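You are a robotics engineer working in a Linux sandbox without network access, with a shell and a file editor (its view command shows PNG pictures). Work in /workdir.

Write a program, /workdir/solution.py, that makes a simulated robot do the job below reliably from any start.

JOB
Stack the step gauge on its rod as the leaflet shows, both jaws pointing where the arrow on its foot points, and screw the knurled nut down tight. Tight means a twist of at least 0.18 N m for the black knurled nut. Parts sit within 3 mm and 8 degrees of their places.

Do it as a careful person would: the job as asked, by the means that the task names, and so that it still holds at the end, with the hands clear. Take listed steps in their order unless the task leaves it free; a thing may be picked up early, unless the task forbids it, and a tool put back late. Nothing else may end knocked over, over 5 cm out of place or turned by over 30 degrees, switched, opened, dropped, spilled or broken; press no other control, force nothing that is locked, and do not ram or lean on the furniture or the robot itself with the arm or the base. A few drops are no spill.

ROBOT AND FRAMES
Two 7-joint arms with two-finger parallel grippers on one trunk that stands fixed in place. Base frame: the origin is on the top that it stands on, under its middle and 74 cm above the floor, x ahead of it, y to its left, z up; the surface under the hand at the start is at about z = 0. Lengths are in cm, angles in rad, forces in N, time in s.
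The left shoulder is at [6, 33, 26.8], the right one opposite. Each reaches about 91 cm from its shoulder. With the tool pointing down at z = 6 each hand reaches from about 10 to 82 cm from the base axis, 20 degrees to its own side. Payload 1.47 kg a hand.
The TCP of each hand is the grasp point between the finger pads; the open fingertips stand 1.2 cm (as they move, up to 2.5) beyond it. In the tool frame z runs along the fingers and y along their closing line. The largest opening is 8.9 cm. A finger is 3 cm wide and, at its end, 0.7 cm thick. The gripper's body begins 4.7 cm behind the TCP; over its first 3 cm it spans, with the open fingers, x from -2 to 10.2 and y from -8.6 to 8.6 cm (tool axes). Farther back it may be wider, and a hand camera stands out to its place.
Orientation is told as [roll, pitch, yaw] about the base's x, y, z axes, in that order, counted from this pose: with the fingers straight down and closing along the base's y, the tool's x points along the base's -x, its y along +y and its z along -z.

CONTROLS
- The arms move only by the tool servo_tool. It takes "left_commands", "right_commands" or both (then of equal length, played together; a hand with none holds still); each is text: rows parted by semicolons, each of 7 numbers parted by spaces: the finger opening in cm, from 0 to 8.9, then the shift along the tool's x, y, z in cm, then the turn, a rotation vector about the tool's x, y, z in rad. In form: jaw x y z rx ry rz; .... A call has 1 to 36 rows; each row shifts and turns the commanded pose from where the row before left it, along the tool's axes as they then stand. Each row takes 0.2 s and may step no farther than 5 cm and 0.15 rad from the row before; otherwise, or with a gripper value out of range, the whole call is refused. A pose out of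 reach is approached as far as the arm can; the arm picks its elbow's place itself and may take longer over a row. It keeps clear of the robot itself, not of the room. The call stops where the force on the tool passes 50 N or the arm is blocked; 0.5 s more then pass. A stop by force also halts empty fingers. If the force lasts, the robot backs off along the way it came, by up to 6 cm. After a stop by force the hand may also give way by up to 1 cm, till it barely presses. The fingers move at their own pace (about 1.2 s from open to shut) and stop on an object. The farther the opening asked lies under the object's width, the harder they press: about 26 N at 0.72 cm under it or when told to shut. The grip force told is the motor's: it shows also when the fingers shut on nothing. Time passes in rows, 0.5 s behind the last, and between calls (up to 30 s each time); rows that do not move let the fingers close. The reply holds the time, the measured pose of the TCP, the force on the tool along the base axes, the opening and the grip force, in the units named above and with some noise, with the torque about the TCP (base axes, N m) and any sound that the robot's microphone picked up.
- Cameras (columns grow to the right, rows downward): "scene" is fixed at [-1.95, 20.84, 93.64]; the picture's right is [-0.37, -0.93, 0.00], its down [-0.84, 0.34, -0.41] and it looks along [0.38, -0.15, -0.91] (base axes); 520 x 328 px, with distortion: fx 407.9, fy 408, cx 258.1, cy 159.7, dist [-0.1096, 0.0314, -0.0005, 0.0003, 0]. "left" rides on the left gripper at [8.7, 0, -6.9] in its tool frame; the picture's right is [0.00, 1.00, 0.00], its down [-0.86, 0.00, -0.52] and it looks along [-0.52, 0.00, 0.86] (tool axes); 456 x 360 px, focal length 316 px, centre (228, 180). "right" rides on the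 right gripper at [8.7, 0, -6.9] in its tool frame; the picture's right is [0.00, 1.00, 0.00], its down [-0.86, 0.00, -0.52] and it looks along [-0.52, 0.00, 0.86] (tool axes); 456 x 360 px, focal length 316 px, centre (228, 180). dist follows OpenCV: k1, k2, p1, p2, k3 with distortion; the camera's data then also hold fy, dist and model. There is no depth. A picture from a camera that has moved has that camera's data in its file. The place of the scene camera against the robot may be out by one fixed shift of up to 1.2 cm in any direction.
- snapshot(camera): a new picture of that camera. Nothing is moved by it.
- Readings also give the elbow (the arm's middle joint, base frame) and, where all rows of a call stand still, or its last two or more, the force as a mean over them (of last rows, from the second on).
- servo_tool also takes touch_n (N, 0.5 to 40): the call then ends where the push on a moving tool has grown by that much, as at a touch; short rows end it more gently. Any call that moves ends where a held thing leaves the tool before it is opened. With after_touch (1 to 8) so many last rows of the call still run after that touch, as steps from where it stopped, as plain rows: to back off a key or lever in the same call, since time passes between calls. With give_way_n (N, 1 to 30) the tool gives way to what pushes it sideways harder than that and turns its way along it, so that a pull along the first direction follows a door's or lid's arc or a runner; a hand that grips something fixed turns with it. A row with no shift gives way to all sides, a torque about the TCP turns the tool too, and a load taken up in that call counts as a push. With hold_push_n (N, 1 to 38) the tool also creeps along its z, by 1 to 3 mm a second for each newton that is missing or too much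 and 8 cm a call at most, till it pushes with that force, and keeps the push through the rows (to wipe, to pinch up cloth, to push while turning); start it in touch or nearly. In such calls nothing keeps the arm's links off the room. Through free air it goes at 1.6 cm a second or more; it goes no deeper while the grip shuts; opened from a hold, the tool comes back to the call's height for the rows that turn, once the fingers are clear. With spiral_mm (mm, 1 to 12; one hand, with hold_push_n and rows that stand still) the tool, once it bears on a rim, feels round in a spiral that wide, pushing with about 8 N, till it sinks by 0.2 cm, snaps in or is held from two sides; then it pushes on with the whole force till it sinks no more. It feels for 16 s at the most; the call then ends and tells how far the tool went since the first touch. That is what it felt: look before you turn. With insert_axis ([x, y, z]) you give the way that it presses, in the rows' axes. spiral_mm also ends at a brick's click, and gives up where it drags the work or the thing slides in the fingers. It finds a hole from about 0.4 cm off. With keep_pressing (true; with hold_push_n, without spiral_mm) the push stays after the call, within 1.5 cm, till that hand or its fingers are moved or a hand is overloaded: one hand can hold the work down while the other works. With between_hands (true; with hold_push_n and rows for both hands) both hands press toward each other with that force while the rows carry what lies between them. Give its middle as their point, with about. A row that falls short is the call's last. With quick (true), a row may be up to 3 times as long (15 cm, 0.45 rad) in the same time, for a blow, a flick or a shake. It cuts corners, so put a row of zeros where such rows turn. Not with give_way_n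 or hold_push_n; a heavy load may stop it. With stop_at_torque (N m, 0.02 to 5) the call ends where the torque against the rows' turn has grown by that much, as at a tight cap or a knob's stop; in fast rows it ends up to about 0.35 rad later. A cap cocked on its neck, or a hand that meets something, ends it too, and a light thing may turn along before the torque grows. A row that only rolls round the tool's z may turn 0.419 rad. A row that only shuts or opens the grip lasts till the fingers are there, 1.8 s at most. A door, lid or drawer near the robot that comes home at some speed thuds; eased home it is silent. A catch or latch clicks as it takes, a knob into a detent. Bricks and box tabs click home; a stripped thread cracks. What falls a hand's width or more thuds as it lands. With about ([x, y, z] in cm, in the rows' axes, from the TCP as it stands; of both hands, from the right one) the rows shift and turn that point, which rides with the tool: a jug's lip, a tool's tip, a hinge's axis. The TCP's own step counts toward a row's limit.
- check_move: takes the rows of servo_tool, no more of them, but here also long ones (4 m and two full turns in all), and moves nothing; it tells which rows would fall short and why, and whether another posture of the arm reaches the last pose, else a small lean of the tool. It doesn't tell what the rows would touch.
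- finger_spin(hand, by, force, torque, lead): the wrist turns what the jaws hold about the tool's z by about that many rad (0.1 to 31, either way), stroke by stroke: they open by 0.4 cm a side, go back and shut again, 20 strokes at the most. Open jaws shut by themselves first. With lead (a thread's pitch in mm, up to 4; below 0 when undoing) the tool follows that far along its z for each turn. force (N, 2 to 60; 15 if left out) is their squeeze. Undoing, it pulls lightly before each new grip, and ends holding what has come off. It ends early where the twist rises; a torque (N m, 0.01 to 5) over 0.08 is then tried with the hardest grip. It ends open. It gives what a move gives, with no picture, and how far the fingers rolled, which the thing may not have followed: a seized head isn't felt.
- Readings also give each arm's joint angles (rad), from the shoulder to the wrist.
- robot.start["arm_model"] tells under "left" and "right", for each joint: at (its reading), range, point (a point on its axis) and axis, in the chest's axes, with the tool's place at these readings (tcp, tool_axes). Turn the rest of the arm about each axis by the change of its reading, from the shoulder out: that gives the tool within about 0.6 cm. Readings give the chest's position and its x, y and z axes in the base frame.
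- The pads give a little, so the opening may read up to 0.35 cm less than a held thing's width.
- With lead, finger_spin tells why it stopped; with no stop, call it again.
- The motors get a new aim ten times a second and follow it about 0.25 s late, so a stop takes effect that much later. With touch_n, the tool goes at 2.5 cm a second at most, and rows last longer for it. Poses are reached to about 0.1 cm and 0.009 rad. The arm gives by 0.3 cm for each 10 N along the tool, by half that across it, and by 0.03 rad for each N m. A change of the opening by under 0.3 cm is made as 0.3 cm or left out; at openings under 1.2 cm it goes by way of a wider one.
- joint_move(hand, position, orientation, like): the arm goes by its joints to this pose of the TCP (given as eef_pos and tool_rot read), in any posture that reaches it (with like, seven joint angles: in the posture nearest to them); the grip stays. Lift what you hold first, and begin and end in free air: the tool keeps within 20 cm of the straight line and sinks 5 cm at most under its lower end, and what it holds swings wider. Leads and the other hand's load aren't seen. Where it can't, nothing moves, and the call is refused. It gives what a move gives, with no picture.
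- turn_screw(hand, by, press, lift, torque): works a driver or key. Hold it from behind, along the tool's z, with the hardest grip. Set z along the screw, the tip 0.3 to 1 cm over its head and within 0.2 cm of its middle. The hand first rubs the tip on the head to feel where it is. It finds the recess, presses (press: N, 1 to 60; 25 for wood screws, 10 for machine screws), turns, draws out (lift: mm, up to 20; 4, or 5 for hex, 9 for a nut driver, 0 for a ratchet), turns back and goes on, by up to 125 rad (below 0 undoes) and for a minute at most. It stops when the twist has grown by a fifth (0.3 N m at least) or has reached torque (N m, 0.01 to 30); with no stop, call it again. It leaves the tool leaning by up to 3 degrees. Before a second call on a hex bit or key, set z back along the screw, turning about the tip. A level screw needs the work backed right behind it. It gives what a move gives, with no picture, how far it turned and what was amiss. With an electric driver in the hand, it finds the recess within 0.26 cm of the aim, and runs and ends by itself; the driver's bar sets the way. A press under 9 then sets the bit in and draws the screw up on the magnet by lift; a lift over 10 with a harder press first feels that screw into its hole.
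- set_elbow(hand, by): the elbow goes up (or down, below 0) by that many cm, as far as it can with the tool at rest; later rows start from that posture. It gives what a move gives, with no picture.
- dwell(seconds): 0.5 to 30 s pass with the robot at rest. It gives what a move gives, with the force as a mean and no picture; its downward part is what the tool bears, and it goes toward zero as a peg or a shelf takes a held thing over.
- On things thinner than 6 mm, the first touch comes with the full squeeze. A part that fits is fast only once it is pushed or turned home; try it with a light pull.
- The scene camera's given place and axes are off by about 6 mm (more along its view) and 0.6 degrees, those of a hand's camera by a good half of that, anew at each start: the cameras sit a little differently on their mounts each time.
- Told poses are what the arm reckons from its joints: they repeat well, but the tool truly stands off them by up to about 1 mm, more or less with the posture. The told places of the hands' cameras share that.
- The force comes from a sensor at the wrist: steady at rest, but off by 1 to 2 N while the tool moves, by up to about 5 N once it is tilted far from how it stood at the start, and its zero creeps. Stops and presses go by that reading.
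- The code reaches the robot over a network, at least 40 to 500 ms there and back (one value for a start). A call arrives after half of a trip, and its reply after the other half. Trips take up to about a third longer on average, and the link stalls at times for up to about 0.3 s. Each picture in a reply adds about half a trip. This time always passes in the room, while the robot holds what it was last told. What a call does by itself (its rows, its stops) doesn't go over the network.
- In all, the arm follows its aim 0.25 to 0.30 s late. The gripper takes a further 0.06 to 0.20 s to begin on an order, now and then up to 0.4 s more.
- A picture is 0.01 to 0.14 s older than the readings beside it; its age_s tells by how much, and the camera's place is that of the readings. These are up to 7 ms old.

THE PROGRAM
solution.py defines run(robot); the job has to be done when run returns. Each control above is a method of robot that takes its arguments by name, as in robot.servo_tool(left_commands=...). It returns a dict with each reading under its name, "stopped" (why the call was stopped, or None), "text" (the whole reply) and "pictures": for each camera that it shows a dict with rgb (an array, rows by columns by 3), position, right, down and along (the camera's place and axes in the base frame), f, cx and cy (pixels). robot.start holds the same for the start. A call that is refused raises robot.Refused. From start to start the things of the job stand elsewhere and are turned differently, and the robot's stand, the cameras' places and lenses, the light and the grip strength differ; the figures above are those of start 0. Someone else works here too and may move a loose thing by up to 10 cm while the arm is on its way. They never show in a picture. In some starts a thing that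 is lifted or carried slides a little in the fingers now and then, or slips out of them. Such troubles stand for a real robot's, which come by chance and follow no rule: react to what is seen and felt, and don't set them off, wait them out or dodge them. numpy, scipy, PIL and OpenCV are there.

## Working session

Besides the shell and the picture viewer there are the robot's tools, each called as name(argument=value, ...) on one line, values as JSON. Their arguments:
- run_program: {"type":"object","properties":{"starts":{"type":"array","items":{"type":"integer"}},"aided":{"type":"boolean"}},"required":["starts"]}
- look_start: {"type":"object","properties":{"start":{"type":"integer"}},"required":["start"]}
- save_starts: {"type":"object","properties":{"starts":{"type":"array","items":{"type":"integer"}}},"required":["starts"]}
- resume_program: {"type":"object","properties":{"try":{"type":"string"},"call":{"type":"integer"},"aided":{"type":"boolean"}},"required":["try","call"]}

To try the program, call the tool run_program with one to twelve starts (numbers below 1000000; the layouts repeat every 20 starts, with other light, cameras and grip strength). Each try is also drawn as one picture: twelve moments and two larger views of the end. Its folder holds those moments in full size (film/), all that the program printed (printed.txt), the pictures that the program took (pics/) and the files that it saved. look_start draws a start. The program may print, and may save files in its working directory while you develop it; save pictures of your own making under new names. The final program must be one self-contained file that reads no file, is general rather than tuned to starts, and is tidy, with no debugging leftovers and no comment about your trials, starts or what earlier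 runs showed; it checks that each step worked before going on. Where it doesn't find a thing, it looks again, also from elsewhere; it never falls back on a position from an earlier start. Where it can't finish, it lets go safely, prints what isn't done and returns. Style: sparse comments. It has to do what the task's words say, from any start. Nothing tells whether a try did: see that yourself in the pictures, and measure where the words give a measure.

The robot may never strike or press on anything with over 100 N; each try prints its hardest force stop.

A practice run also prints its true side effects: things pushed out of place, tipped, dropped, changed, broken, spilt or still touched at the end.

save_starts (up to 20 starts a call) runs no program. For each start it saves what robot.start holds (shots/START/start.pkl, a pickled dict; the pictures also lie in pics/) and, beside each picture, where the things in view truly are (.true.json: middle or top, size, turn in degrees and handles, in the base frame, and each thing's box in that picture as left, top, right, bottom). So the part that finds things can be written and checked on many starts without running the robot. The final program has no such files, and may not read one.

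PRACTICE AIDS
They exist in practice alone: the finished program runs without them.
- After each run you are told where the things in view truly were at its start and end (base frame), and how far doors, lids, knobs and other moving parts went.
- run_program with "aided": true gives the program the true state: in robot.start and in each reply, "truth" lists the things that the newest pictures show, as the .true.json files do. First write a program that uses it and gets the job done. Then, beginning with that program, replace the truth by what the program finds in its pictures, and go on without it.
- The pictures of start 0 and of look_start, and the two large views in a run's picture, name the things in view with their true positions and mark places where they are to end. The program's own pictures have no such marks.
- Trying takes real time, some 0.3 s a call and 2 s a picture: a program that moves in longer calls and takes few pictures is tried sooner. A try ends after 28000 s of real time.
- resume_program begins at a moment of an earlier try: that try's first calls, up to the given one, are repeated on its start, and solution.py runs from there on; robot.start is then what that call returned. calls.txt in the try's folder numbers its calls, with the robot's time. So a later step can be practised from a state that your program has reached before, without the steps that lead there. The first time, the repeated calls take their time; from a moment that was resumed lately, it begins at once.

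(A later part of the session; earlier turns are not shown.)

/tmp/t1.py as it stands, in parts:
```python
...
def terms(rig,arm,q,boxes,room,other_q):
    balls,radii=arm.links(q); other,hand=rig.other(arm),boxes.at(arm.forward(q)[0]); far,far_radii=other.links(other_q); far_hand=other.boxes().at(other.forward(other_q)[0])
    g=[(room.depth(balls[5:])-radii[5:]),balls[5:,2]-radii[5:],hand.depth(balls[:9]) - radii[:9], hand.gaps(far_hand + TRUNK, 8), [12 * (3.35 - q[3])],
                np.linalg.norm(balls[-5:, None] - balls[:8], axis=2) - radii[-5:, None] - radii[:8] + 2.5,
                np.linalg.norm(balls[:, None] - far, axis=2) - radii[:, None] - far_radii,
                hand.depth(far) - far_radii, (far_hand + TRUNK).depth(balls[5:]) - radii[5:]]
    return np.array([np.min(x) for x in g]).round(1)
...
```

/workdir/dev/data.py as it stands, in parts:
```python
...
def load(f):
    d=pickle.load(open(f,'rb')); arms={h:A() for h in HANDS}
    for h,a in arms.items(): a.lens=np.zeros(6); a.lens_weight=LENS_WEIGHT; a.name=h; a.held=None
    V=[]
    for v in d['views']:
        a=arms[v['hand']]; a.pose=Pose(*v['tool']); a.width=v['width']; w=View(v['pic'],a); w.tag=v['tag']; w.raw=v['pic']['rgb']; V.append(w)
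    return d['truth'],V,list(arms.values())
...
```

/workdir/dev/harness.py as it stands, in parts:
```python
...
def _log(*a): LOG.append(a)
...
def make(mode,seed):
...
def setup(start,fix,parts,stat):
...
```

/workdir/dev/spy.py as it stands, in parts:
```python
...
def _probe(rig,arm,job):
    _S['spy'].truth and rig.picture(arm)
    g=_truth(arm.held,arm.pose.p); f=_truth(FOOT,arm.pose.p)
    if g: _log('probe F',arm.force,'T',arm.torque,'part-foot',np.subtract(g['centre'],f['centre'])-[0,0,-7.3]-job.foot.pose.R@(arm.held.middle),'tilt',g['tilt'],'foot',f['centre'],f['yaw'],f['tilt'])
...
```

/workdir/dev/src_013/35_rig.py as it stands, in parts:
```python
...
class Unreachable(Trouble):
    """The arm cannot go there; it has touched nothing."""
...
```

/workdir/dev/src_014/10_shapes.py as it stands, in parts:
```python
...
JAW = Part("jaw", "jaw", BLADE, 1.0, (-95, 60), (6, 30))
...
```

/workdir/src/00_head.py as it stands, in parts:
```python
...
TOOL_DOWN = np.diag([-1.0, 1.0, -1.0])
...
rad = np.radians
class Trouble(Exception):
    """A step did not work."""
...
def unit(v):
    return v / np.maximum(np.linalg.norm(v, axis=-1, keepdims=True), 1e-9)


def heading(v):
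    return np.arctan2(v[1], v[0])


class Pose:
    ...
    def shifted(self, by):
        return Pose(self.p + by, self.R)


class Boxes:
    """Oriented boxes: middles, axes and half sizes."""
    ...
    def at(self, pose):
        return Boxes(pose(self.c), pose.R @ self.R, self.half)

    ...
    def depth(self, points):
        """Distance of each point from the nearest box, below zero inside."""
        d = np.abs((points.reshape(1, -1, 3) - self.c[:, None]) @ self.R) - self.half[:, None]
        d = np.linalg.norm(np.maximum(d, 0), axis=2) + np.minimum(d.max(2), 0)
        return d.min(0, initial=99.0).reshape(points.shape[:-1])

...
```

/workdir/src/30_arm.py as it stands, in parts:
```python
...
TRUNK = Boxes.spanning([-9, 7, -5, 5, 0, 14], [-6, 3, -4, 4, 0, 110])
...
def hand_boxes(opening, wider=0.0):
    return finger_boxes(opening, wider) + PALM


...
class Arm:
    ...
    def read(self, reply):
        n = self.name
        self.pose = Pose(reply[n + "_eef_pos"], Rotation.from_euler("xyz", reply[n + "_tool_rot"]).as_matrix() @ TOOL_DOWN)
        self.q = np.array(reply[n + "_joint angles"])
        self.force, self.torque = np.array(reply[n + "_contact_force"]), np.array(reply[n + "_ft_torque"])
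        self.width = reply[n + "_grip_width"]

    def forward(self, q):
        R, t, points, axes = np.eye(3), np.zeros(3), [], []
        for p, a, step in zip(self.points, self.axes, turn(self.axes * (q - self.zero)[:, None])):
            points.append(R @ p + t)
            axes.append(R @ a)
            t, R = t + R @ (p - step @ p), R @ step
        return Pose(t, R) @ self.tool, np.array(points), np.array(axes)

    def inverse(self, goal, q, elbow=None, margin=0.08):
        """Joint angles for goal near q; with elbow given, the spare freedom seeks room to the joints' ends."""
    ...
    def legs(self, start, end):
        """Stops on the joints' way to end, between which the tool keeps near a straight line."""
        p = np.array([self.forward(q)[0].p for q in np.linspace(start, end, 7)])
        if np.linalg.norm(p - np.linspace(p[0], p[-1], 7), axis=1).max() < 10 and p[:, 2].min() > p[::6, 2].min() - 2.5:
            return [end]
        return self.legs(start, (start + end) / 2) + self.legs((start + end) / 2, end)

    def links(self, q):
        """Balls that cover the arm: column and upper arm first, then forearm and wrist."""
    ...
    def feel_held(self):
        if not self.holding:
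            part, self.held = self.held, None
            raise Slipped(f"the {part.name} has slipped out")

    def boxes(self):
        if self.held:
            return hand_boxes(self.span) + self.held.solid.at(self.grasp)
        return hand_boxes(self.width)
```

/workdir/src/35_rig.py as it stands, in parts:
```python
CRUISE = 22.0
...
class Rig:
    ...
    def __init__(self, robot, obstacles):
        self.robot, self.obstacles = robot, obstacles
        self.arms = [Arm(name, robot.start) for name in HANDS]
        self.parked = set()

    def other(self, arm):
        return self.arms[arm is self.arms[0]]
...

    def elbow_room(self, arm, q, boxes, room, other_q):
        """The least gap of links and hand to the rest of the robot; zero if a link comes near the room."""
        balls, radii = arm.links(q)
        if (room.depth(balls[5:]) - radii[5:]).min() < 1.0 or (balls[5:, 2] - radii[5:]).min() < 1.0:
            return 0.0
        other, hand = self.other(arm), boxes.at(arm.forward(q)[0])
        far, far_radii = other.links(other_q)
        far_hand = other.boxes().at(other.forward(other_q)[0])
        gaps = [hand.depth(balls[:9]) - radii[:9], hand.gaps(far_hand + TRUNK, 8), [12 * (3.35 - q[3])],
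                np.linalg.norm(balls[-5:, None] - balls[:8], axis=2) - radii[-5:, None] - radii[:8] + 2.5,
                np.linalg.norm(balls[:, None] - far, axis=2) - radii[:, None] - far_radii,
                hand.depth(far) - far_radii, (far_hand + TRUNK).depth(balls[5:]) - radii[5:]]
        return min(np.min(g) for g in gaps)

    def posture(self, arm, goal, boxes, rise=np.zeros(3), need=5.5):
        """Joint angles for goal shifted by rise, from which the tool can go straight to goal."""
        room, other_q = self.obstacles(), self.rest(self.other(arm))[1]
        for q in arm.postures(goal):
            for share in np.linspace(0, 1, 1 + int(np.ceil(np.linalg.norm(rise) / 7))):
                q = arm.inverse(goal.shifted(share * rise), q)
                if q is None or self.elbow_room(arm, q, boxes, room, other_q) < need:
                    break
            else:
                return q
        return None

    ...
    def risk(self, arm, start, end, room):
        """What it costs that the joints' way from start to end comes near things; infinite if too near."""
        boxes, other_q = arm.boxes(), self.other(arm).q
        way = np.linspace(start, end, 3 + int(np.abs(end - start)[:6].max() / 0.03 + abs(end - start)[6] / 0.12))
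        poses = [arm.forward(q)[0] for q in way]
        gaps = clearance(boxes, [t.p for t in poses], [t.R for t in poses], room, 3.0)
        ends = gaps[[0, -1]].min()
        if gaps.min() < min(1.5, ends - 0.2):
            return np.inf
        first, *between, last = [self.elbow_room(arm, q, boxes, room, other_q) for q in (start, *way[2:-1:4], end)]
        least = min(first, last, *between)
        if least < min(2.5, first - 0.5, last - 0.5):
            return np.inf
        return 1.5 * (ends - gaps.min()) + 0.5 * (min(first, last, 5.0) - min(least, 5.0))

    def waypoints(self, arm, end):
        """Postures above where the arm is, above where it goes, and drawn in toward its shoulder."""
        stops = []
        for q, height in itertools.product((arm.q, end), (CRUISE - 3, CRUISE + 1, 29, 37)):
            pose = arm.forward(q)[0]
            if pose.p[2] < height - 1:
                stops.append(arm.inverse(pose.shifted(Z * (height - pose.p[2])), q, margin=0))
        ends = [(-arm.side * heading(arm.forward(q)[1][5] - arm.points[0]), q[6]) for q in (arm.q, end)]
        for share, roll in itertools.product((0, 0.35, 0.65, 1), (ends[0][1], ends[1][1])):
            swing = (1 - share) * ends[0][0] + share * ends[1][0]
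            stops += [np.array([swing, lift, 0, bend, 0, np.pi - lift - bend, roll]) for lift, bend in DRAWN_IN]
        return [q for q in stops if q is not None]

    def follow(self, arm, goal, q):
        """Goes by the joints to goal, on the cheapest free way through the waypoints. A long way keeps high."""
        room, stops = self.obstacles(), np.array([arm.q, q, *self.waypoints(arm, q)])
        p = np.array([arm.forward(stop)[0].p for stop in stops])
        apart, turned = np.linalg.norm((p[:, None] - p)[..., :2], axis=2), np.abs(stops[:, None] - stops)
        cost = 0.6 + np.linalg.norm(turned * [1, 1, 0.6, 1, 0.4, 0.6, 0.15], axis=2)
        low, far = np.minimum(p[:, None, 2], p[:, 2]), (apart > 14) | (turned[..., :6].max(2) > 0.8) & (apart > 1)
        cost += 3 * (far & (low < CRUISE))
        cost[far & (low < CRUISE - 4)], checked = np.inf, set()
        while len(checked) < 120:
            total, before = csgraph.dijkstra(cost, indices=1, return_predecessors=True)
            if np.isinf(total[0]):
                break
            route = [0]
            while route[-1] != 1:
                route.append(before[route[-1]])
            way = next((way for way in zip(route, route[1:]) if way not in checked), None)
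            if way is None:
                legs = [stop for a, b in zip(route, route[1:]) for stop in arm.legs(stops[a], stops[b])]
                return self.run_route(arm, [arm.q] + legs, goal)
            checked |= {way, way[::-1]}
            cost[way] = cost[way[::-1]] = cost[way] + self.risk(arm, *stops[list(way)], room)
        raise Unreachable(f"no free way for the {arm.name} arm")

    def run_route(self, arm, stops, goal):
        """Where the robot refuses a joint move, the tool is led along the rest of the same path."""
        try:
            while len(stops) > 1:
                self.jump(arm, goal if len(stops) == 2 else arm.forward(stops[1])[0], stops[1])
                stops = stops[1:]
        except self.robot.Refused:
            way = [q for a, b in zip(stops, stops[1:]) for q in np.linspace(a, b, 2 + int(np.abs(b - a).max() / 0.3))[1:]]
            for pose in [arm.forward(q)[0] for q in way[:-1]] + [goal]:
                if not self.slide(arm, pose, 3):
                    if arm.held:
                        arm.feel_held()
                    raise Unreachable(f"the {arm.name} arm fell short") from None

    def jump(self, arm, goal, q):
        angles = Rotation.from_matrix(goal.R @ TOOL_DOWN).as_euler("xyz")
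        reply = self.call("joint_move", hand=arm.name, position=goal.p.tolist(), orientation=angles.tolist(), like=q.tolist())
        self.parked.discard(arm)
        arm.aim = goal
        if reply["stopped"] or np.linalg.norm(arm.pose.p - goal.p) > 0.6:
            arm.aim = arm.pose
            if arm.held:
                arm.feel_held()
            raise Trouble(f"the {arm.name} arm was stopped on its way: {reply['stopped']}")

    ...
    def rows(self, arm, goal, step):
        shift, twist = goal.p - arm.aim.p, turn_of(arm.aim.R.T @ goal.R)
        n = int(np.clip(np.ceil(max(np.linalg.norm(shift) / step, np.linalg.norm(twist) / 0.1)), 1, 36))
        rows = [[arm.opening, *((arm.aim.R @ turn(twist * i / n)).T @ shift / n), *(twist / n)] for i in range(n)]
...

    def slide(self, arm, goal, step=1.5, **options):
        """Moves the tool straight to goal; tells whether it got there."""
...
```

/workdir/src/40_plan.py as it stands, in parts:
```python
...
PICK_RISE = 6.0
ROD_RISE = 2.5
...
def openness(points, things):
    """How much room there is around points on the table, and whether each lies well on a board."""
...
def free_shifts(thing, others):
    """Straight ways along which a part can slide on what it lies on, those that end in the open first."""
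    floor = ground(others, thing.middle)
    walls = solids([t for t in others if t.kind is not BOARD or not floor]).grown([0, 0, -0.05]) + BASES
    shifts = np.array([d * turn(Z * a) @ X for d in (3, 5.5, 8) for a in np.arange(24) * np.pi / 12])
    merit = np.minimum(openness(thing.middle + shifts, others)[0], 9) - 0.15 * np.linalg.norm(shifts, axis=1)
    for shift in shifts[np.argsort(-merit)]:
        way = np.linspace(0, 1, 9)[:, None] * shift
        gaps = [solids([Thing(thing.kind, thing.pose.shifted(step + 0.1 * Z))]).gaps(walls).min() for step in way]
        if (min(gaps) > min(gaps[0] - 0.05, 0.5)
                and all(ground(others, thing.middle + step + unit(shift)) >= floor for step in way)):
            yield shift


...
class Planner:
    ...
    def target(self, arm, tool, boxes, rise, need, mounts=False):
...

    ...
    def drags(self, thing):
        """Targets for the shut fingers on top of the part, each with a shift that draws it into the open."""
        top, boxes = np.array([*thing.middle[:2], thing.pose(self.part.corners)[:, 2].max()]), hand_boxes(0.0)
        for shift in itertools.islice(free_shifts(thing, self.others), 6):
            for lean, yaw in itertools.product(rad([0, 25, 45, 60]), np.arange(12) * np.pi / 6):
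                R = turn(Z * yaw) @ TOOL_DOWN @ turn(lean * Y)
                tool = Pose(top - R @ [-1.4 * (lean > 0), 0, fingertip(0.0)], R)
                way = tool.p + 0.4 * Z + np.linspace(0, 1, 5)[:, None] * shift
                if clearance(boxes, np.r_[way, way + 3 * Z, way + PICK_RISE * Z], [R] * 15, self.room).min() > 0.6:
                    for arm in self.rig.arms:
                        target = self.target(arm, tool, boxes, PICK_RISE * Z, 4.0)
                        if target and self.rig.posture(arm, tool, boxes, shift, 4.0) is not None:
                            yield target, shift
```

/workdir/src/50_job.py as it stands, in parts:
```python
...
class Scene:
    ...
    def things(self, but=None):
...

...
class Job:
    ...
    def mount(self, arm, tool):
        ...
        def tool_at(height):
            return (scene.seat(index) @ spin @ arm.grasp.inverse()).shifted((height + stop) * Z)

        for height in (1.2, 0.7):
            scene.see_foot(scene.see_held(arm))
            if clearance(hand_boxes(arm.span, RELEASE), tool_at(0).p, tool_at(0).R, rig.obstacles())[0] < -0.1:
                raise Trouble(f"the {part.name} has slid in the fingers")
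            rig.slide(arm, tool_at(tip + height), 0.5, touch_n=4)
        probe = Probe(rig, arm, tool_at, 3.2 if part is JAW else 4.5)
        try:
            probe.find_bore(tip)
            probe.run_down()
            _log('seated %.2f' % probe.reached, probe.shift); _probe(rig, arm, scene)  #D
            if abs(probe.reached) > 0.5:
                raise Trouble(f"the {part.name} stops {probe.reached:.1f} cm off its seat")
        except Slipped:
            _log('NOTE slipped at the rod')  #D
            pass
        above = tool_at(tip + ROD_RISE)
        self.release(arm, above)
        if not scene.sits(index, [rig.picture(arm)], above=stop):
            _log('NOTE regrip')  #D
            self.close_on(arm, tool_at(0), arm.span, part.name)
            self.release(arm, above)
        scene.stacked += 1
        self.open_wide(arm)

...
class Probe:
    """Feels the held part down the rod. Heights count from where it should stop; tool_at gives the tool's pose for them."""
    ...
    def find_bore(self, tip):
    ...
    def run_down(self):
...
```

```bash
cd /workdir; cat dev/harness.py; cat dev/h2.sh; cat /tmp/t1.py; cat /tmp/t8.py; cat dev/spy.py; cat dev/sm.py
```

```text
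# harness.py MODE seeds... : planning only; MODE = given | drop | mix
exec(open('/workdir/dev/load.py').read())
import collections
KN={k.name:k for k in (FOOT,BOARD,LEAFLET,BENCH,*STACK)}
WORLDS=pickle.load(open('/workdir/dev/worlds.pkl','rb')); KEYS=sorted(WORLDS)
LOG=[]
def _log(*a): LOG.append(a)
_cmp=lambda *a,**k:None; _world=_probe=lambda *a:None
class Refused(Exception): pass
class R_: Refused=Refused
def copy(t): return Thing(t.kind,Pose(t.pose.p,t.pose.R))
def make(mode,seed):
    rng=np.random.default_rng(seed); w=WORLDS[KEYS[seed%len(KEYS)]]
    T=[Thing(KN[k],Pose(p,R)) for k,p,R in w['things']]; fix=T[:4]+[Thing(BENCH,Pose(T[3].pose(9.65*Y)))]; parts=T[4:]
    if mode!='given':
        for _ in range(50):
            f=Thing(FOOT,Pose(fix[0].pose.p+rng.normal(0,1.5,3)*[1,1,0],turn(Z*rng.uniform(0,7))))
            if solids([f]).gaps(solids(fix[1:])+BASES).min()>.5: fix[0]=f; break
        old,parts=parts,[]
        for t in old:
            for _ in range(999):
                part=t.kind; R=laid_flat(part,Rotation.random(random_state=rng).as_matrix()) if rng.random()<.5 else turn(Z*rng.uniform(0,7))
                if part is JAW and abs(R[2,0])>.5: continue
                b=fix[1+rng.integers(2)]; p=b.pose(rng.uniform(-6,6,3)*[1,1,0])
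                if mode=='drop' and rng.random()<.6:
                    a=rng.uniform(0,7); p=p+rng.uniform(5,10 if rng.random()<.7 else 20)*np.array([np.cos(a),np.sin(a),0])
                n=Thing(part,standing(part,R,p,ground(fix,p)))
                if solids([n]).gaps(solids([u for u in fix if u.kind is not BOARD]+parts)+BASES).min()>1.0 and solids([n]).gaps(solids(fix[1:3])).min()>-.01 and p[0]>10: parts.append(n); break
    return w['start'],fix,parts
class V_:
    def __init__(s,arm): s.arm=arm; s.tool=arm.pose; s.eye=arm.pose@Pose(CAMERA_AT,CAMERA_AXES)
def setup(start,fix,parts,stat):
    g=globals(); r=R_(); r.start=dict(start,pictures=collections.defaultdict(int))
    g['View']=lambda p,a:V_(a); g['camera_offset']=lambda v:(np.zeros(6),LENS_WEIGHT)
    job=Job(r); sc,rig=job.scene,job.rig
    for a in rig.arms: a.pose=a.aim=a.forward(a.q)[0]
    def jump(arm,goal,q):
        d=np.linalg.norm(goal.p-arm.pose.p); stat['way']+=d; stat['jumps']+=1; stat['carry']+=d*bool(arm.held)
        arm.pose=arm.aim=goal; arm.q=q; rig.parked.discard(arm)
    def slide(arm,goal,step=1.5,**o):
        rig.parked.discard(arm); q=arm.q; a=arm.aim
        if 'touch_n' in o and arm.held:
            low=(goal@arm.grasp)(arm.held.corners)[:,2].min()-ground(fix,(goal@arm.grasp).p)
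            if low<0: goal=goal.shifted(-low*Z)
        for s in np.linspace(0,1,2+int(np.linalg.norm(goal.p-a.p)/4))[1:]:
            q=arm.inverse(Pose(a.p+s*(goal.p-a.p),a.R@turn(s*turn_of(a.R.T@goal.R))),q,margin=0)
            if q is None: _log('TROUBLE','short %s %s %s'%(sys._getframe(1).f_code.co_name,arm.q.round(1).tolist(),goal.p-a.p)); return False
        arm.q=q; arm.pose=arm.aim=goal; arm.width=arm.opening if not arm.held else arm.span; return True
    rig.jump,rig.slide,rig.picture=jump,slide,V_
    def call(control,**k): return dict(stopped='torque asked')
    rig.call=call
    def close_on(arm,tool,width,name):
        if not slide(arm,tool): raise Missing('short')
        arm.opening=width-SQUEEZE; arm.width=width
    job.close_on=close_on
    rel=job.release
    def release(arm,above):
        if arm.held and np.linalg.norm((arm.pose.p-fix[0].pose.p)[:2])>5: parts.append(copy(sc.loose[-1]))
        rel(arm,above); arm.width=arm.opening
    job.release=release
    pk=job.pick
    def pick(thing,*a):
        pk(thing,*a); parts.remove(min(parts,key=lambda t:np.linalg.norm(t.pose.p-thing.pose.p)))
    job.pick=pick
    dr=job.drag
    def drag(thing,target,shift):
        t=min(parts,key=lambda t:np.linalg.norm(t.pose.p-thing.pose.p)); dr(thing,target,shift); t.pose=t.pose.shifted(shift)
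    job.drag=drag
    def rated(t): t=copy(t); t.score,t.share=30,.9; return t
    g['find_fixture']=lambda kind,*a:rated([t for t in fix if t.kind is kind][0])
    g['find_boards']=lambda *a:[rated(t) for t in fix[1:3]]
    g['settled']=g['refined']=lambda t,*a:rated(t)
    g['fit']=lambda *a,**k:None; g['evidence']=lambda *a:(30,.9)
    g['find_parts']=lambda *a:[rated(t) for t in parts]
    def read_spot(spot,kinds,views,*a):
        stat['one view']+=len(views)<2
        return {k:Thing(k,Pose()) for k in kinds}
    g['read_spot']=read_spot
    sc.see_held=lambda arm,resting=False:V_(arm); sc.see_foot=lambda v:None; sc.sits=lambda *a,**k:True
    class P_:
        def __init__(s,rig,arm,tool_at,push): s.a=arm; s.t=tool_at; s.reached=0; s.shift=0
        def find_bore(s,tip): pass
        def run_down(s): slide(s.a,s.t(0))
    g['Probe']=P_
    fo=rig.follow
    def follow(*a):
        t0=time.process_time()
        try: fo(*a)
        except Unreachable: stat['unreach']+=1; _log('unreach',a[0].name,a[0].q,a[2]); raise
        finally: stat['t follow']+=time.process_time()-t0
    rig.follow=follow
    return job
def trial(mode,seed):
    del LOG[:]; stat=collections.Counter(); start,fix,parts=make(mode,seed); job=setup(start,fix,parts,stat); t0=time.process_time(); end='ok'
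    lk=Rig.look
    def look(*a,**k):
        v=lk(job.rig,*a,**k); stat['no look']+=v is None; return v
    job.rig.look=look
    ba=job.back_off
    def back_off():
        stat['troubles']+=1
        if stat['troubles']>1: raise RuntimeError('stuck')
        ba()
    job.back_off=back_off
    try:
        for arm in job.rig.arms: job.rig.slide(arm,Pose([34,arm.pose.p[1],38],arm.pose.R),3)
        for part in STACK: job.add(part)
        job.tighten(); job.check()
        for a in job.rig.arms: job.rig.park(a)
    except (Trouble,RuntimeError) as e: end='FAIL %s %s'%(e,[(t.pose.p.round(1),int(np.degrees(t.tilt))) for t in parts if job.scene.stacked<8 and t.kind is STACK[job.scene.stacked]])
    out=[]
    for a in LOG:
        t={'pick':lambda:'|%s%s%s'%(a[1][:3].strip(),a[2][0].upper(),a[3][5:]),'place':lambda:'M' if a[1] else 'L'+a[2][5:],'TROUBLE':lambda:'![%s]'%str(a[1])[:90],'unreach':lambda:'U','drag':lambda:'DRAG%s%s'%(a[1][0],a[2][5:])}.get(a[0],lambda:None)()
        if t: out.append(t)
    s=' '.join(out).replace(' M','.')
    print(mode,seed,'%.0fs'%(time.process_time()-t0),{k:int(v) for k,v in stat.items() if int(v)},s[:330],end,flush=True)
    return job
if __name__=='__main__' and sys.argv[0].endswith('harness.py'):
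    for s in sys.argv[2:]: trial(sys.argv[1],int(s))
#!/bin/bash
# h2.sh MODE from to
export OMP_NUM_THREADS=1 OPENBLAS_NUM_THREADS=1
python3 dev/harness.py $1 $(seq $2 2 $3) > /tmp/h0 2>&1 &
python3 dev/harness.py $1 $(seq $(($2+1)) 2 $3) > /tmp/h1 2>&1; wait; cat /tmp/h0 /tmp/h1 | sort -k2 -n -s
exec(open('/workdir/dev/harness.py').read())
def terms(rig,arm,q,boxes,room,other_q):
    balls,radii=arm.links(q); other,hand=rig.other(arm),boxes.at(arm.forward(q)[0]); far,far_radii=other.links(other_q); far_hand=other.boxes().at(other.forward(other_q)[0])
    g=[(room.depth(balls[5:])-radii[5:]),balls[5:,2]-radii[5:],hand.depth(balls[:9]) - radii[:9], hand.gaps(far_hand + TRUNK, 8), [12 * (3.35 - q[3])],
                np.linalg.norm(balls[-5:, None] - balls[:8], axis=2) - radii[-5:, None] - radii[:8] + 2.5,
                np.linalg.norm(balls[:, None] - far, axis=2) - radii[:, None] - far_radii,
                hand.depth(far) - far_radii, (far_hand + TRUNK).depth(balls[5:]) - radii[5:]]
    return np.array([np.min(x) for x in g]).round(1)
if __name__=='__main__' and len(sys.argv)>1:
  start,fix,parts=make('given',int(sys.argv[1])); job=setup(start,fix,parts,collections.Counter()); sc,rig=job.scene,job.rig
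  sc.foot,sc.fixtures,sc.loose=fix[0],fix,parts
  spot=np.array([float(sys.argv[2]),float(sys.argv[3]),1.8]); room=rig.obstacles()
  print('room table hand-col hand-trunk q4 wrist-col arm-arm hand-far arm-trunk')
  for arm in rig.arms:
    for el,d in((60,17),(45,20),(35,24)):
      for az in range(0,360,45):
        goal=viewing_pose(spot,rad(az),rad(el),d); c=clearance(arm.boxes(),goal.p,goal.R,room+TABLE_LAYER)[0]
        qs=list(arm.postures(goal))
        T=[(terms(rig,arm,q,arm.boxes(),room,rig.rest(rig.other(arm))[1]),q) for q in qs]
        if T and c>0:
            t,q=max(T,key=lambda t:t[0].min()); print(arm.name[0],el,az,'c%.1f'%c,t,q)
import sys; sys.argv=['x']
exec(open('/tmp/t1.py').read())
start,fix,parts=make('given',0); job=setup(start,fix,parts,collections.Counter()); rig=job.rig
print('room table hand-col hand-trunk q4 wrist-col arm-arm hand-far arm-trunk'); seen=set()
for f in sorted(glob.glob('runs/01[1-6]*/log.txt')):
    L=open(f).read().splitlines()
    for i,l in enumerate(L):
        m=re.match(r"  REFUSED joint_move (\w+) (.*) \{'position': (.*), 'like': (.*)\} from (.*)",l)
        if m and m[4] not in seen:
            seen.add(m[4]); arm=rig.arms[m[1]=='right']; oq=rig.rest(rig.other(arm))[1]; a,b=np.array(eval(m[5])),np.array(eval(m[4]))
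            T=np.array([terms(rig,arm,q,hand_boxes(3),Boxes(),oq) for q in np.linspace(a,b,12)])[:,2:]
            why=[re.search(r'\(row \d+: ([^;]*)',x) for x in L[i+1:i+14] if 'out of reach' in x]
            print(f[5:17],m[1][0],'dq%.1f'%np.abs(a-b).max(),'end',T[-1],'min',T.min(0),why[0] and why[0][1] if why else '')
import pickle as _pk, time as _tm, builtins as _bi, traceback as _tb
_logf=open('log.txt','w',buffering=1)
def _log(*a): _bi.print(*a,file=_logf)
np.set_printoptions(precision=2,suppress=True,linewidth=220,legacy='1.25')
_S={}
class Spy:
    def __init__(s,r): s.r=r; s.n=0; s.Refused=r.Refused; s.start=r.start; s.last=r.start; s.truth=r.start.get('truth'); _S['spy']=s
    def __getattr__(s,name):
        f=getattr(s.r,name)
        def g(**k):
            h=k.get('hand') or k.get('camera') or ('left' if 'left_commands' in k else 'right' if 'right_commands' in k else _S.get('h','right')); _S['h']=h
            try: r=f(**k)
            except s.r.Refused as e:
                _log('  REFUSED',name,h,e,{a:np.round(b,3).tolist() for a,b in k.items() if a in('position','like')},'from',s.last[h+'_joint angles']); raise
            s.n+=1
            if name=='snapshot': _log('  #%d snapshot %s'%(s.n,h))
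            elif 'time_s' in r:
                s.last=r
                _log('  #%d %.0fs %s %s'%(s.n,r['time_s'],name[:5],h[0]),r[h+'_eef_pos'],r[h+'_tool_rot'],'F',r[h+'_contact_force'],'T',r[h+'_ft_torque'],'w',r[h+'_grip_width'],r[h+'_grasp_force'],r['stopped'] or '',
                     {a:b for a,b in r.items() if not a.startswith(('left_','right_','chest','left joints','right joints')) and a not in('time_s','stopped','text','pictures','truth')} or '',
                     ('dq %.2f'%np.abs(np.array(k['like'])-r[h+'_joint angles']).max()) if 'like' in k else '')
            if r.get('truth'):
                names={t['name'] for t in r['truth']}
                s.truth=[t for t in (s.truth or []) if t['name'] not in names or ('jaw' in t['name'] and sum('jaw' in u['name'] for u in r['truth'])<2 and all(np.linalg.norm(np.subtract(t['centre'],u['centre']))>.05 for u in r['truth']))]+r['truth']
            return r
        return g
def _truth(kind,p):
    w={'30':'tall','20':'white','15':'short','10':'carbide'}.get(kind.name[:2],kind.name)
    c=[t for t in (_S['spy'].truth or []) if w in t['name']]
    return min(c,key=lambda t:np.linalg.norm(p-t['centre'])) if c else None
def _cmp(tag,t,*more,frame=np.eye(3)):
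    p=t.pose([0,0,7.3]) if t.kind is FOOT else t.middle
    g=_truth(t.kind,p)
    if g is None: return _log(tag,t.kind.name[:7],p,'t%.0f'%np.degrees(t.tilt) if t.kind is not FOOT else '','score %.1f %.2f'%(t.score,t.share),*more)
    _log(tag,t.kind.name[:7],'err',(p-g['centre'])@frame,('t%.1f/%.1f'%(np.degrees(t.tilt),g['tilt'])) if t.kind is not FOOT else 'yaw %.2f t%.1f'%((np.degrees(heading(t.pose.R[:,0]))-g['yaw']+180)%360-180,g['tilt']),'score %.1f %.2f'%(t.score,t.share),*more)
_vi=View.__init__
_vf=open('views.pkl','wb')
def _vi2(s,p,a):
    _vi(s,p,a); j=_S['job']
    _pk.dump(dict(n=_S['spy'].n,tool=(a.pose.p,a.pose.R),q=[b.q for b in j.rig.arms],width=a.width,lens=a.lens,held=a.held and a.held.name,span=a.span,grasp=a.grasp and (a.grasp.p,a.grasp.R),done=j.stacked,truth=_S['spy'].truth,things=[(t.kind.name,t.pose.p,t.pose.R) for t in j.things()]),_vf); _vf.flush()
_ji=Scene.__init__
def _ji2(s,r): _S['job']=s; _ji(s,r)
Scene.__init__=_ji2
View.__init__=_vi2
def _probe(rig,arm,job):
    _S['spy'].truth and rig.picture(arm)
    g=_truth(arm.held,arm.pose.p); f=_truth(FOOT,arm.pose.p)
    if g: _log('probe F',arm.force,'T',arm.torque,'part-foot',np.subtract(g['centre'],f['centre'])-[0,0,-7.3]-job.foot.pose.R@(arm.held.middle),'tilt',g['tilt'],'foot',f['centre'],f['yaw'],f['tilt'])
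def _world(job):
    st={k:v for k,v in _S['spy'].start.items() if k not in('pictures',)}
    if not _S.get('w'): _pk.dump(dict(start=st,things=[(t.kind.name,t.pose.p,t.pose.R) for t in job.things()]),open('world.pkl','wb'))
    _S['w']=1
import sys,glob,re
for pat in sys.argv[1:]:
  for d in sorted(glob.glob('/workdir/runs/'+pat+'*')):
    try: L=open(d+'/log.txt').read().splitlines()
    except Exception: continue
    out=[]; n=0
    for l in L:
        m=re.match(r'  #(\d+)',l)
        if m: n=int(m[1])
        t=None
        if l.startswith('pick'):
            m=re.match(r'pick (\S+).* (left|right) lean (\S+)',l); t='| %s%s%d'%(m[1],m[2][0].upper(),float(m[3]))
        elif l.startswith('place'): t='M' if 'True' in l else 'L'+l.split()[3]
        elif l.startswith('TROUBLE'): t='!#%d[%s]'%(n,l[8:60].replace('the ',''))
        elif l.startswith('SLID'): t='SLID#%d'%n
        elif l.startswith('drag'): t='DRAG#%d'%n
        elif l.startswith('search') : t='s'
        elif l.startswith('seated'):
            v=[float(x) for x in re.findall(r'-?\d+\.\d*',l)]; t='(%.2f %.2f)'%(v[0],(v[1]**2+v[2]**2)**.5) if abs(v[0])>.15 or (v[1]**2+v[2]**2)**.5>.25 else 'ok'
        elif l.startswith('  REFUSED'): t='R'
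        elif l.startswith('lens'): t='SURVEY'
        elif l.startswith(('END','NUT','NOTE')): t=l[:60]
        if t:
            if out and out[-1][0]==t: out[-1][1]+=1
            else: out.append([t,1])
    s=' '.join(t+('x%d'%k if k>1 else '') for t,k in out).replace(' M s ok','.').replace(' M s ',' M ')
    print(d.split('/')[-1][4:].replace('start',''),s if len(s)<900 else s[:600]+' ... '+s[-250:])
```

```bash
cd /workdir; export OMP_NUM_THREADS=1 OPENBLAS_NUM_THREADS=1; python3 /tmp/t8.py 2>&1 | cut -c1-200 | head -60; grep -h "REFUSED" runs/016*/log.txt | cut -c1-260 | sort | uniq -c | sort -rn | head
```

```text
room table hand-col hand-trunk q4 wrist-col arm-arm hand-far arm-trunk
011_start113 l dq2.8 end [30.2  8.  16.7 31.4 41.5 50.5 22.7] min [24.5  8.  16.3 30.8 38.7 38.5 22.7] 
011_start113 l dq5.7 end [26.1  8.  16.2 30.9 39.7 59.8 20.6] min [24.5  8.  16.2 30.8 38.7 38.8 20.6] 
011_start113 l dq2.9 end [29.9  8.  15.7 30.2 40.6 49.8 22.2] min [24.5  8.  15.7 30.2 38.7 38.4 22.2] 
011_start113 l dq5.7 end [24.7  8.  14.1 28.4 42.2 58.8 22.7] min [24.5  8.  14.1 28.4 38.7 38.7 22.1] 
011_start113 l dq2.9 end [30.2  8.  16.7 31.4 41.6 50.6 22.7] min [24.5  8.  16.3 30.8 38.7 38.5 22.7] 
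011_start113 l dq5.7 end [26.1  8.  16.2 30.9 39.7 59.8 20.5] min [24.5  8.  16.2 30.8 38.7 38.7 20.5] 
011_start113 l dq2.6 end [26.8  8.  11.8 25.2 36.9 49.1 18.1] min [24.5  8.  11.8 25.2 36.9 37.8 18.1] 
011_start113 l dq2.6 end [27.   8.  11.4 24.5 37.6 49.2 18.9] min [24.5  8.  11.4 24.5 37.6 37.6 18.9] 
011_start113 l dq2.7 end [27.4  8.  12.7 26.7 37.8 49.3 19. ] min [24.5  8.  12.7 26.7 37.8 38.2 19. ] 
011_start113 l dq2.7 end [27.5  8.  12.2 26.1 38.4 49.5 19.7] min [24.5  8.  12.2 26.1 38.4 38.1 19.7] 
011_start113 l dq2.8 end [28.2  8.  13.6 27.8 38.7 49.3 20.1] min [24.5  8.  13.6 27.8 38.7 38.3 20.1] 
011_start113 l dq2.8 end [28.1  8.  13.2 27.3 39.3 49.6 20.6] min [24.5  8.  13.2 27.3 38.7 38.3 20.6] 
011_start113 l dq2.9 end [29.   8.  14.6 29.  39.6 49.3 21.1] min [24.5  8.  14.6 29.  38.7 38.4 21.1] 
011_start113 l dq5.7 end [22.8  8.  12.  25.8 43.1 58.  22.7] min [22.8  8.  12.  25.8 38.7 38.7 21.5] 
011_start115 r dq3.6 end [24.5  8.  10.  21.  17.6 19.8  5.4] min [24.5  8.  10.  21.   9.2 12.4  5.3] 
013_start100 l dq1.1 end [27.   8.  16.5 31.  40.1 49.5 21. ] min [25.3  8.  16.5 31.  29.2 49.5 10.7] 
013_start105 l dq0.8 end [38.2  8.  21.7 35.9 10.2  4.6 10.6] min [33.7  8.  18.1 32.7 10.2  4.6 10.6] 
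013_start105 l dq0.2 end [37.9  8.  23.6 37.4 10.   4.9 10.4] min [37.4  8.  22.1 36.3 10.   4.9 10.4] 
013_start117 r dq2.5 end [15.7  8.  10.2 22.  38.7 49.3 19.6] min [13.3  8.  10.2 22.  38.7 38.4 19.6] 
013_start117 r dq1.3 end [17.9  8.  12.  25.3 38.  52.5 18.9] min [15.4  8.  12.  25.3 38.  42.5 18.9] 
014_start201 r dq1.3 end [36.1  8.  18.3 32.8 10.3  6.1  7.3] min [36.1  8.  18.3 32.8 10.3  6.1  7.3] the arm would meet the other arm
014_start202 l dq1.1 end [36.3  8.  14.4 27.8 39.3 48.  21.2] min [17.4  8.   6.1 11.  39.3 46.5 21.2] 
014_start202 l dq3.0 end [32.3  8.  16.  30.5 25.1 27.7 13.6] min [14.8  7.3 10.5 22.  16.1 21.6  0.9] 
014_start202 l dq0.3 end [38.3  8.  17.1 31.   5.8  5.8  9. ] min [37.5  8.  17.1 31.   5.8  5.6  6.7] the arm would meet the other arm
014_start202 l dq1.0 end [37.6  8.  18.1 32.1  2.8  3.1  4.3] min [37.5  8.  18.1 32.1  2.8  3.1  1.7] the arm would meet the other arm
014_start202 r dq2.1 end [22.3  8.  13.3 27.1 40.6 76.3 21.4] min [19.5  8.  12.3 25.2 22.5 60.   3.7] 
014_start204 r dq1.6 end [35.4  8.  17.4 31.9  9.3  5.5  5.9] min [27.1  8.  12.  25.6  9.3  5.5  5.9] the arm would meet the other arm
014_start204 l dq4.4 end [15.9  8.   8.3 17.3 22.2 24.1  6.9] min [13.3  8.   8.3 17.3 22.2 24.1  6.9] 
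014_start208 l dq1.2 end [37.2  8.  18.2 32.6  5.7  4.6  5.5] min [32.8  8.  18.2 32.6  4.8  3.8  5.5] the arm would meet the other arm
014_start208 l dq0.5 end [37.4  8.  16.2 30.2  5.6  5.7  7.4] min [37.   8.  16.2 30.2  5.5  4.6  5.3] the arm would meet the other arm
016_start108 l dq0.4 end [35.6  8.  17.5 31.7 10.5  5.4  6.2] min [35.6  5.4 15.5 29.5 10.5  5.4  6.2] the arm would meet the other arm
016_start108 l dq0.2 end [35.8  8.  17.7 32.  10.2  4.9  6.3] min [35.8  6.4 16.6 30.8 10.2  4.9  6.3] the arm would meet the other arm
016_start108 l dq0.2 end [35.8  8.  17.7 32.  10.3  5.   6.3] min [35.8  6.5 16.6 30.8 10.3  5.   6.3] the arm would meet the other arm
     27   REFUSED joint_move left it found no way there; nothing moved {'position': [12.583, -15.437, 23.0], 'like': [1.021, 0.162, 0.244, 1.871, 0.399, 1.277, -2.025]} from [1.03, 0.229, 0.246, 1.965, 0.408, 1.124, -2.077]
      1   REFUSED joint_move left it found no way there; nothing moved {'position': [12.591, -14.962, 23.0], 'like': [1.034, 0.143, 0.227, 1.893, 0.401, 1.271, -2.032]} from [1.056, 0.349, 0.232, 2.058, 0.431, 0.918, -2.157]
      1   REFUSED joint_move left it found no way there; nothing moved {'position': [12.485, -15.452, 23.0], 'like': [1.021, 0.162, 0.246, 1.871, 0.399, 1.276, -2.025]} from [1.03, 0.229, 0.248, 1.965, 0.408, 1.124, -2.077]
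```

```bash
cd /workdir; export OMP_NUM_THREADS=1 OPENBLAS_NUM_THREADS=1; cat > /tmp/t9.py <<'E'
import sys; sys.argv=['x']
exec(open('/tmp/t1.py').read())
start,fix,parts=make('given',0); job=setup(start,fix,parts,collections.Counter()); rig=job.rig
print('hand-col hand-trunk q4 wrist-col arm-arm hand-far arm-trunk'); rows=[]
for f in sorted(glob.glob('runs/01[3-6]*/views.pkl')):
    h=open(f,'rb')
    while True:
        try: v=pickle.load(h)
        except Exception: break
        if 'q' not in v: continue
        for k in (0,1):
            arm=rig.arms[k]
            if np.linalg.norm(arm.forward(np.array(v['q'][k]))[0].p-v['tool'][0])<1:
                rows.append((terms(rig,arm,np.array(v['q'][k]),hand_boxes(3),Boxes(),np.array(v['q'][1-k]))[2:],f[5:17],v['tool'][0]))
T=np.array([r[0] for r in rows]); print(len(T))
for c in (0,1,3,4,5,6):
    print('col',c)
    for i in np.argsort(T[:,c])[:5]: print('  ',*rows[i])
E
python3 /tmp/t9.py
```

```text
hand-col hand-trunk q4 wrist-col arm-arm hand-far arm-trunk
1301
col 0
   [ 5.9  8.   5.9 11.1 25.9 40.3  5.8] 014_start208 [ 21.27 -18.71   9.33]
   [ 6.1  8.   6.5 13.1 34.6 34.9 17.5] 014_start201 [22.94 15.21 21.1 ]
   [ 6.1  8.   6.4 13.1 34.  34.6 16.9] 014_start201 [22.77 14.85 21.06]
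   [ 6.2  8.   7.7 16.2 47.7 54.4 22.7] 014_start204 [24.16 31.87 10.95]
   [ 6.2  8.   7.8 16.3 47.7 54.5 22.7] 014_start204 [24.2  31.94 10.92]
col 1
   [14.7  3.4  8.9 18.7 21.9 26.6  3.1] 014_start202 [24.01 13.17  3.54]
   [35.6  5.4 15.5 29.5 11.7  7.5  6.7] 016_start108 [ 12.64 -14.97   8.58]
   [14.7  5.5  8.9 18.7 20.5 26.6  2.3] 014_start202 [24.03 13.18  9.51]
   [14.8  5.5  8.9 18.7 20.4 26.5  2.3] 014_start202 [23.98 13.1   9.49]
   [21.5  5.8 10.4 22.7 22.7 19.3  7.2] 014_start207 [19.    1.56 21.88]
col 3
   [16.1  8.   4.7  6.  45.3 49.9 20. ] 014_start202 [43.27 17.34  9.55]
   [16.2  8.   4.7  6.1 45.3 50.  20.1] 014_start202 [43.33 17.37  9.59]
   [16.1  8.   6.2  6.2 46.8 49.9 19.3] 014_start202 [43.25 17.36  3.56]
   [14.9  8.   4.2  6.6 47.8 61.1 22.7] 014_start203 [45.42 30.07  8.79]
   [15.   8.   4.2  6.7 47.8 61.2 22.7] 014_start203 [45.43 30.12  8.76]
col 4
   [35.5  8.  18.1 31.9  7.6  6.6 12.9] 014_start208 [ 19.75 -19.26   9.46]
   [40.5  8.  30.4 40.9  7.8  4.7  5.9] 016_start106 [28.09 34.06  9.96]
   [40.8  8.  26.7 39.5  8.1  9.5  6. ] 014_start201 [28.25 31.46  9.49]
   [40.3  8.  27.4 39.9  8.1  9.7  5.9] 014_start201 [28.27 31.51  9.45]
   [40.9  8.  25.1 38.6  8.9 10.9  6.9] 014_start207 [29.04 29.45  4.51]
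col 5
   [40.5  8.  30.4 40.9  7.8  4.7  5.9] 016_start106 [28.09 34.06  9.96]
   [35.5  8.  18.1 31.9  7.6  6.6 12.9] 014_start208 [ 19.75 -19.26   9.46]
   [36.3  8.  16.8 31.2 10.6  7.   6.5] 014_start201 [21.99 13.75 21.12]
   [37.8  8.  17.6 32.4 11.8  7.4  6. ] 014_start203 [ 24.74 -18.46  10.52]
   [35.6  5.4 15.5 29.5 11.7  7.5  6.7] 016_start108 [ 12.64 -14.97   8.58]
col 6
   [14.7  5.5  8.9 18.7 20.5 26.6  2.3] 014_start202 [24.03 13.18  9.51]
   [14.8  5.5  8.9 18.7 20.4 26.5  2.3] 014_start202 [23.98 13.1   9.49]
   [14.7  3.4  8.9 18.7 21.9 26.6  3.1] 014_start202 [24.01 13.17  3.54]
   [15.5  8.   6.9 15.3 23.6 25.5  5.4] 014_start204 [22.09  8.81 20.24]
   [15.7  8.   7.  15.5 23.6 25.4  5.4] 014_start204 [22.21  8.79 20.35]
```

```bash
cd /workdir; python3 - <<'E'
import re
p='src/35_rig.py'; s=open(p).read()
s=s.replace('''        self.parked = set()

''','''        self.parked, self.dead_ends = set(), []

''')
old=s[s.index('    def elbow_room('):s.index('    def posture(')]
new='''    def elbow_room(self, arm, q, boxes, room, other_q):
        """A measure, about in cm, of the room that links and hand have to the rest of the robot and to things."""
        balls, radii = arm.links(q)
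        other, hand = self.other(arm), boxes.at(arm.forward(q)[0])
        far, far_radii = other.links(other_q)
        far_hand = other.boxes().at(other.forward(other_q)[0])
        gaps = [5 * (np.minimum(room.depth(balls[5:]), balls[5:, 2]) - radii[5:] - 0.8),
                hand.depth(balls[:9]) - radii[:9], hand.gaps(far_hand + TRUNK, 8), [12 * (3.35 - q[3])],
                np.linalg.norm(balls[-5:, None] - balls[:8], axis=2) - radii[-5:, None] - radii[:8] + 2.5,
                np.linalg.norm(balls[:, None] - far, axis=2) - radii[:, None] - far_radii - 4.0,
                hand.depth(far) - far_radii - 4.5, (far_hand + TRUNK).depth(balls[5:]) - radii[5:]]
        return min(np.min(g) for g in gaps)

'''
s=s.replace(old,new)
old=s[s.index('        if least < min(2.5, first - 0.5'):s.index('        ends = [(-arm.side')]
new='''        if least < min(0.0, first - 1.0, last - 1.0):
            return np.inf
        squeezed = [min(first, last, ample) - min(least, ample) for ample in (5.0, 2.5)]
        return 1.5 * (ends - gaps.min()) + 0.5 * squeezed[0] + 3 * squeezed[1]

    def waypoints(self, arm, end):
        """Postures above where the arm is, above where it goes, nearer to its own side, and drawn in."""
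        stops = []
        for q in (arm.q, end):
            pose = arm.forward(q)[0]
            homeward = 12 * unit(([36, arm.side * 33, 0] - pose.p) * [1, 1, 0])
            shifts = [(height - pose.p[2]) * Z for height in (CRUISE - 3, CRUISE + 1, 29, 37) if pose.p[2] < height - 1]
            shifts.append(homeward + max(0.0, CRUISE + 1 - pose.p[2]) * Z)
            stops += [arm.inverse(pose.shifted(shift), q, margin=0) for shift in shifts]
'''
s=s.replace(old,new)
s=s.replace('''        return [q for q in stops if q is not None]

    def follow(self, arm, goal, q):
        """Goes by the joints to goal, on the cheapest free way through the waypoints. A long way keeps high."""
''','''        return [q for q in stops if q is not None and all(np.abs(q - dead).max() > 0.1 for dead in self.dead_ends)]

    def route(self, arm, q):
        """The cheapest free way to the joint angles q through the waypoints. A long way keeps high."""
''')
s=s.replace('''                legs = [stop for a, b in zip(route, route[1:]) for stop in arm.legs(stops[a], stops[b])]
                return self.run_route(arm, [arm.q] + legs, goal)
''','''                return stops[route[1:]]
''')
old=s[s.index('    def run_route('):s.index('    def jump(')]
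new='''    def follow(self, arm, goal, q):
        for _ in range(4):
            stops = self.route(arm, q)
            for k, stop in enumerate(stops, 1):
                if not self.reach(arm, goal if k == len(stops) else arm.forward(stop)[0], stop):
                    self.dead_ends.append(stop)
                    break
            else:
                return
            if k == len(stops) == 1:
                break
        raise Unreachable(f"the {arm.name} arm fell short")

    def reach(self, arm, goal, q):
        """Goes by the joints to goal; where the robot refuses that, the tool is led along the same path."""
        try:
            for stop in arm.legs(arm.q, q)[:-1]:
                self.jump(arm, arm.forward(stop)[0], stop)
            self.jump(arm, goal, q)
        except self.robot.Refused:
            way = np.linspace(arm.q, q, 2 + int(np.abs(q - arm.q).max() / 0.3))[1:-1]
            arrived = all(self.slide(arm, pose, 3) for pose in [arm.forward(stop)[0] for stop in way] + [goal])
            if arm.held:
                arm.feel_held()
            return arrived
        return True

'''
s=s.replace(old,new)
s=s.replace('''        angles = Rotation.from_matrix(goal.R @ TOOL_DOWN).as_euler("xyz")
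''','''        R = goal.R @ TOOL_DOWN
        angles = [np.arctan2(R[2, 1], R[2, 2]), np.arctan2(-R[2, 0], np.hypot(*R[:2, 0])), heading(R[:, 0])]
''').replace('orientation=angles.tolist()','orientation=np.array(angles).tolist()')
open(p,'w').write(s)
p='src/40_plan.py'; s=open(p).read()
s=s.replace("rad([0, 25, 45, 60]), np.arange(12)","rad([25, 45, 60, 0]), np.arange(12)")
s=s.replace("                    for arm in self.rig.arms:\n                        target = self.target(arm, tool, boxes, PICK_RISE * Z, 4.0)","                    for arm in sorted(self.rig.arms, key=lambda arm: -arm.side * top[1]):\n                        target = self.target(arm, tool, boxes, PICK_RISE * Z, 4.0)")
open(p,'w').write(s)
E
grep -n "Gimbal" -r runs/01[3-6]*/printed.txt | head -3; grep -n "Gimbal" -B2 -A2 /tmp/h0 /tmp/h1 | head
```

```text
runs/015_start0/printed.txt:2:solution.py:992: UserWarning: Gimbal lock detected. Setting third angle to zero since it is not possible to uniquely determine all angles.
```

```bash
cd /workdir; python3 - <<'E'
p='src/35_rig.py'; s=open(p).read()
s=s.replace('''        R = goal.R @ TOOL_DOWN
        angles = [np.arctan2(R[2, 1], R[2, 2]), np.arctan2(-R[2, 0], np.hypot(*R[:2, 0])), heading(R[:, 0])]
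''','''        angles = Rotation.from_matrix(goal.R @ TOOL_DOWN).as_euler("xyz")
''').replace('orientation=np.array(angles).tolist()','orientation=angles.tolist()')
open(p,'w').write(s)
p='src/40_plan.py'; s=open(p).read()
s=s.replace('''    merit = np.minimum(openness(thing.middle + shifts, others)[0], 9) - 0.15 * np.linalg.norm(shifts, axis=1)
''','''    ends = thing.middle + shifts
    merit = np.minimum(openness(ends, others)[0], 9) - 0.15 * np.linalg.norm(shifts, axis=1) + 0.6 * np.minimum(ends[:, 0], 22)
''')
open(p,'w').write(s)
p='src/50_job.py'; s=open(p).read()
old=s[s.index("        probe = Probe(rig, arm, tool_at"):s.index("        above = tool_at(tip + ROD_RISE)")]
new='''        probe = Probe(rig, arm, tool_at, 3.2 if part is JAW else 4.5)
        with contextlib.suppress(Slipped):
            probe.find_bore(tip)
            probe.run_down()
            _log('seated %.2f' % probe.reached, probe.shift); _probe(rig, arm, scene)  #D
            if abs(probe.reached) > 0.5:
                raise Trouble(f"the {part.name} stops {probe.reached:.1f} cm off its seat")
        arm.held or _log('NOTE slipped at the rod')  #D
'''
s=s.replace(old,new)
open(p,'w').write(s)
E
dev/h2.sh given 0 17 | cut -c1-330
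```

```text
given 0 6s {'way': 1878, 'jumps': 115, 'carry': 346, 't follow': 2} |30L60. ![short run_down [-0.9, 0.6, 2.2, 2.6, 1.9, -1.0, 1.7] [  0.     0.   -12.95]] |jawR-0. |20L20. |10L-0. |jawR0 L0 |jawR0. |15L-0. |colR0. |nutR0. ok
given 1 13s {'way': 2065, 'jumps': 138, 'carry': 327, 't follow': 2} |30R20. |jawR-0. |20L60. |10L0. |jawR-0. |15L30. |colR14 L60 |colR-0. |nutR40 L40 |nutR-10 L60 |nutR0. ok
given 2 8s {'way': 2068, 'jumps': 129, 'carry': 423, 't follow': 2} |30L20. |jawR0. |20L60. |10L49. |jawR0. |15L-0. |colR0. |nutR30 L30 |nutR-10 L60 |nutR0. ok
given 3 6s {'way': 1935, 'jumps': 112, 'carry': 255, 't follow': 1} |30R60. |jawR-0. |20L20. |10L10. |jawR49 L0 |jawR-0. |15L0. |colL0. |nutR0. ok
given 4 9s {'way': 2127, 'jumps': 131, 'carry': 415, 't follow': 2} |30L-30 L60 |30L20. |jawR-0. |20L19. |10L0. |jawR4. |15L30. |colR-0 L60 |colR-0. |nutR0. ok
given 5 7s {'way': 1929, 'jumps': 120, 'carry': 345, 't follow': 1} |30L20. |jawL-0. |20L20. |10L0. |jawR-0. |15L-0. |colR10 L60 |colR-0. |nutR0. ok
given 6 8s {'way': 1953, 'jumps': 118, 'carry': 309, 't follow': 2} |30L20. |jawR0. |20L60. |10L10. |jawR-10. |15L-0. |colR0. |nutR8. ok
given 7 15s {'way': 2180, 'jumps': 136, 'carry': 527, 't follow': 3} |30L20. |jawR20 L20 |jawR-0. |20L20. |10L30 L-30 |10L0. |jawR0 L30 |jawR-0. |15L30. |colR-0. |nutR0. ok
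given 8 13s {'way': 2227, 'jumps': 135, 'carry': 460, 't follow': 2} |30L20. |jawL-0. |20L0. |10L-10. |jawR34 L40 |jawR0. |15L40 L-30 |15L-0. |colR0. |nutR27 L60 |nutR0. ok
given 9 8s {'way': 2125, 'jumps': 138, 'carry': 433, 't follow': 2} |30L-30 L60 |30L20. |jawR0. |20L20. |10L10. |jawR0. |15L0. |colR10 L60 |colR-0. |nutR-0 L0 |nutR-10 L60 |nutR-0. ok
given 10 10s {'way': 2199, 'jumps': 152, 'carry': 532, 't follow': 2} |30L20. |jawR0. |20L60. |10L60 L0 |10L0. |jawR14 L-10 |jawR-0. |15L50 L-20 |15L-0. |colR-0. |nutR10 L10 |nutR-10 L60 |nutR0. ok
given 11 13s {'way': 2126, 'jumps': 125, 'carry': 469, 't follow': 2} |30L60. |jawR-0. |20L59. |10L10. |jawR0. |15L30. |colR-0. |nutR29 L60 |nutR0. ok
given 12 7s {'way': 2130, 'jumps': 127, 'carry': 353, 't follow': 2} |30L20. |jawL0. |20L20. |10L54. |jawR-0. |15L60. |colL10 L60 |colL-0. |nutR0. ok
given 13 5s {'way': 1561, 'jumps': 100, 'carry': 210, 't follow': 1} |30L20. |jawR-0. |20L20. |10L0. |jawR7. |15L-0. |colR0. |nutR0. ok
given 14 36s {'way': 1937, 'jumps': 131, 'carry': 441, 't follow': 3} |30L20. |jawR-20 L-20 |jawR0. |20L60. |10L-0. |jawR11 L-10 |jawR10. |15R60. |colR10. |nutR30. ok
given 15 8s {'way': 2038, 'jumps': 130, 'carry': 427, 't follow': 2} |30L20. |jawR20 L20 |jawR-0. |20L20. |10L-0. |jawR0. |15L-20 L60 |15L-0. |colR0. |nutR-0. ok
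given 16 8s {'way': 2148, 'jumps': 139, 'carry': 471, 't follow': 2} |30L20. |jawR-0. |20L-30 L60 |20L20. |10L0. |jawR0. |15L60. |colR0. |nutR0 L60 |nutR-10 L60 |nutR0. ok
given 17 6s {'way': 2238, 'jumps': 138, 'carry': 485, 't follow': 2} |30L50 L-30 |30L20. |jawR-0. |20L60. |10L10 L60 |10L-0. |jawR0. |15L60. |colR0. |nutR0. ok
```

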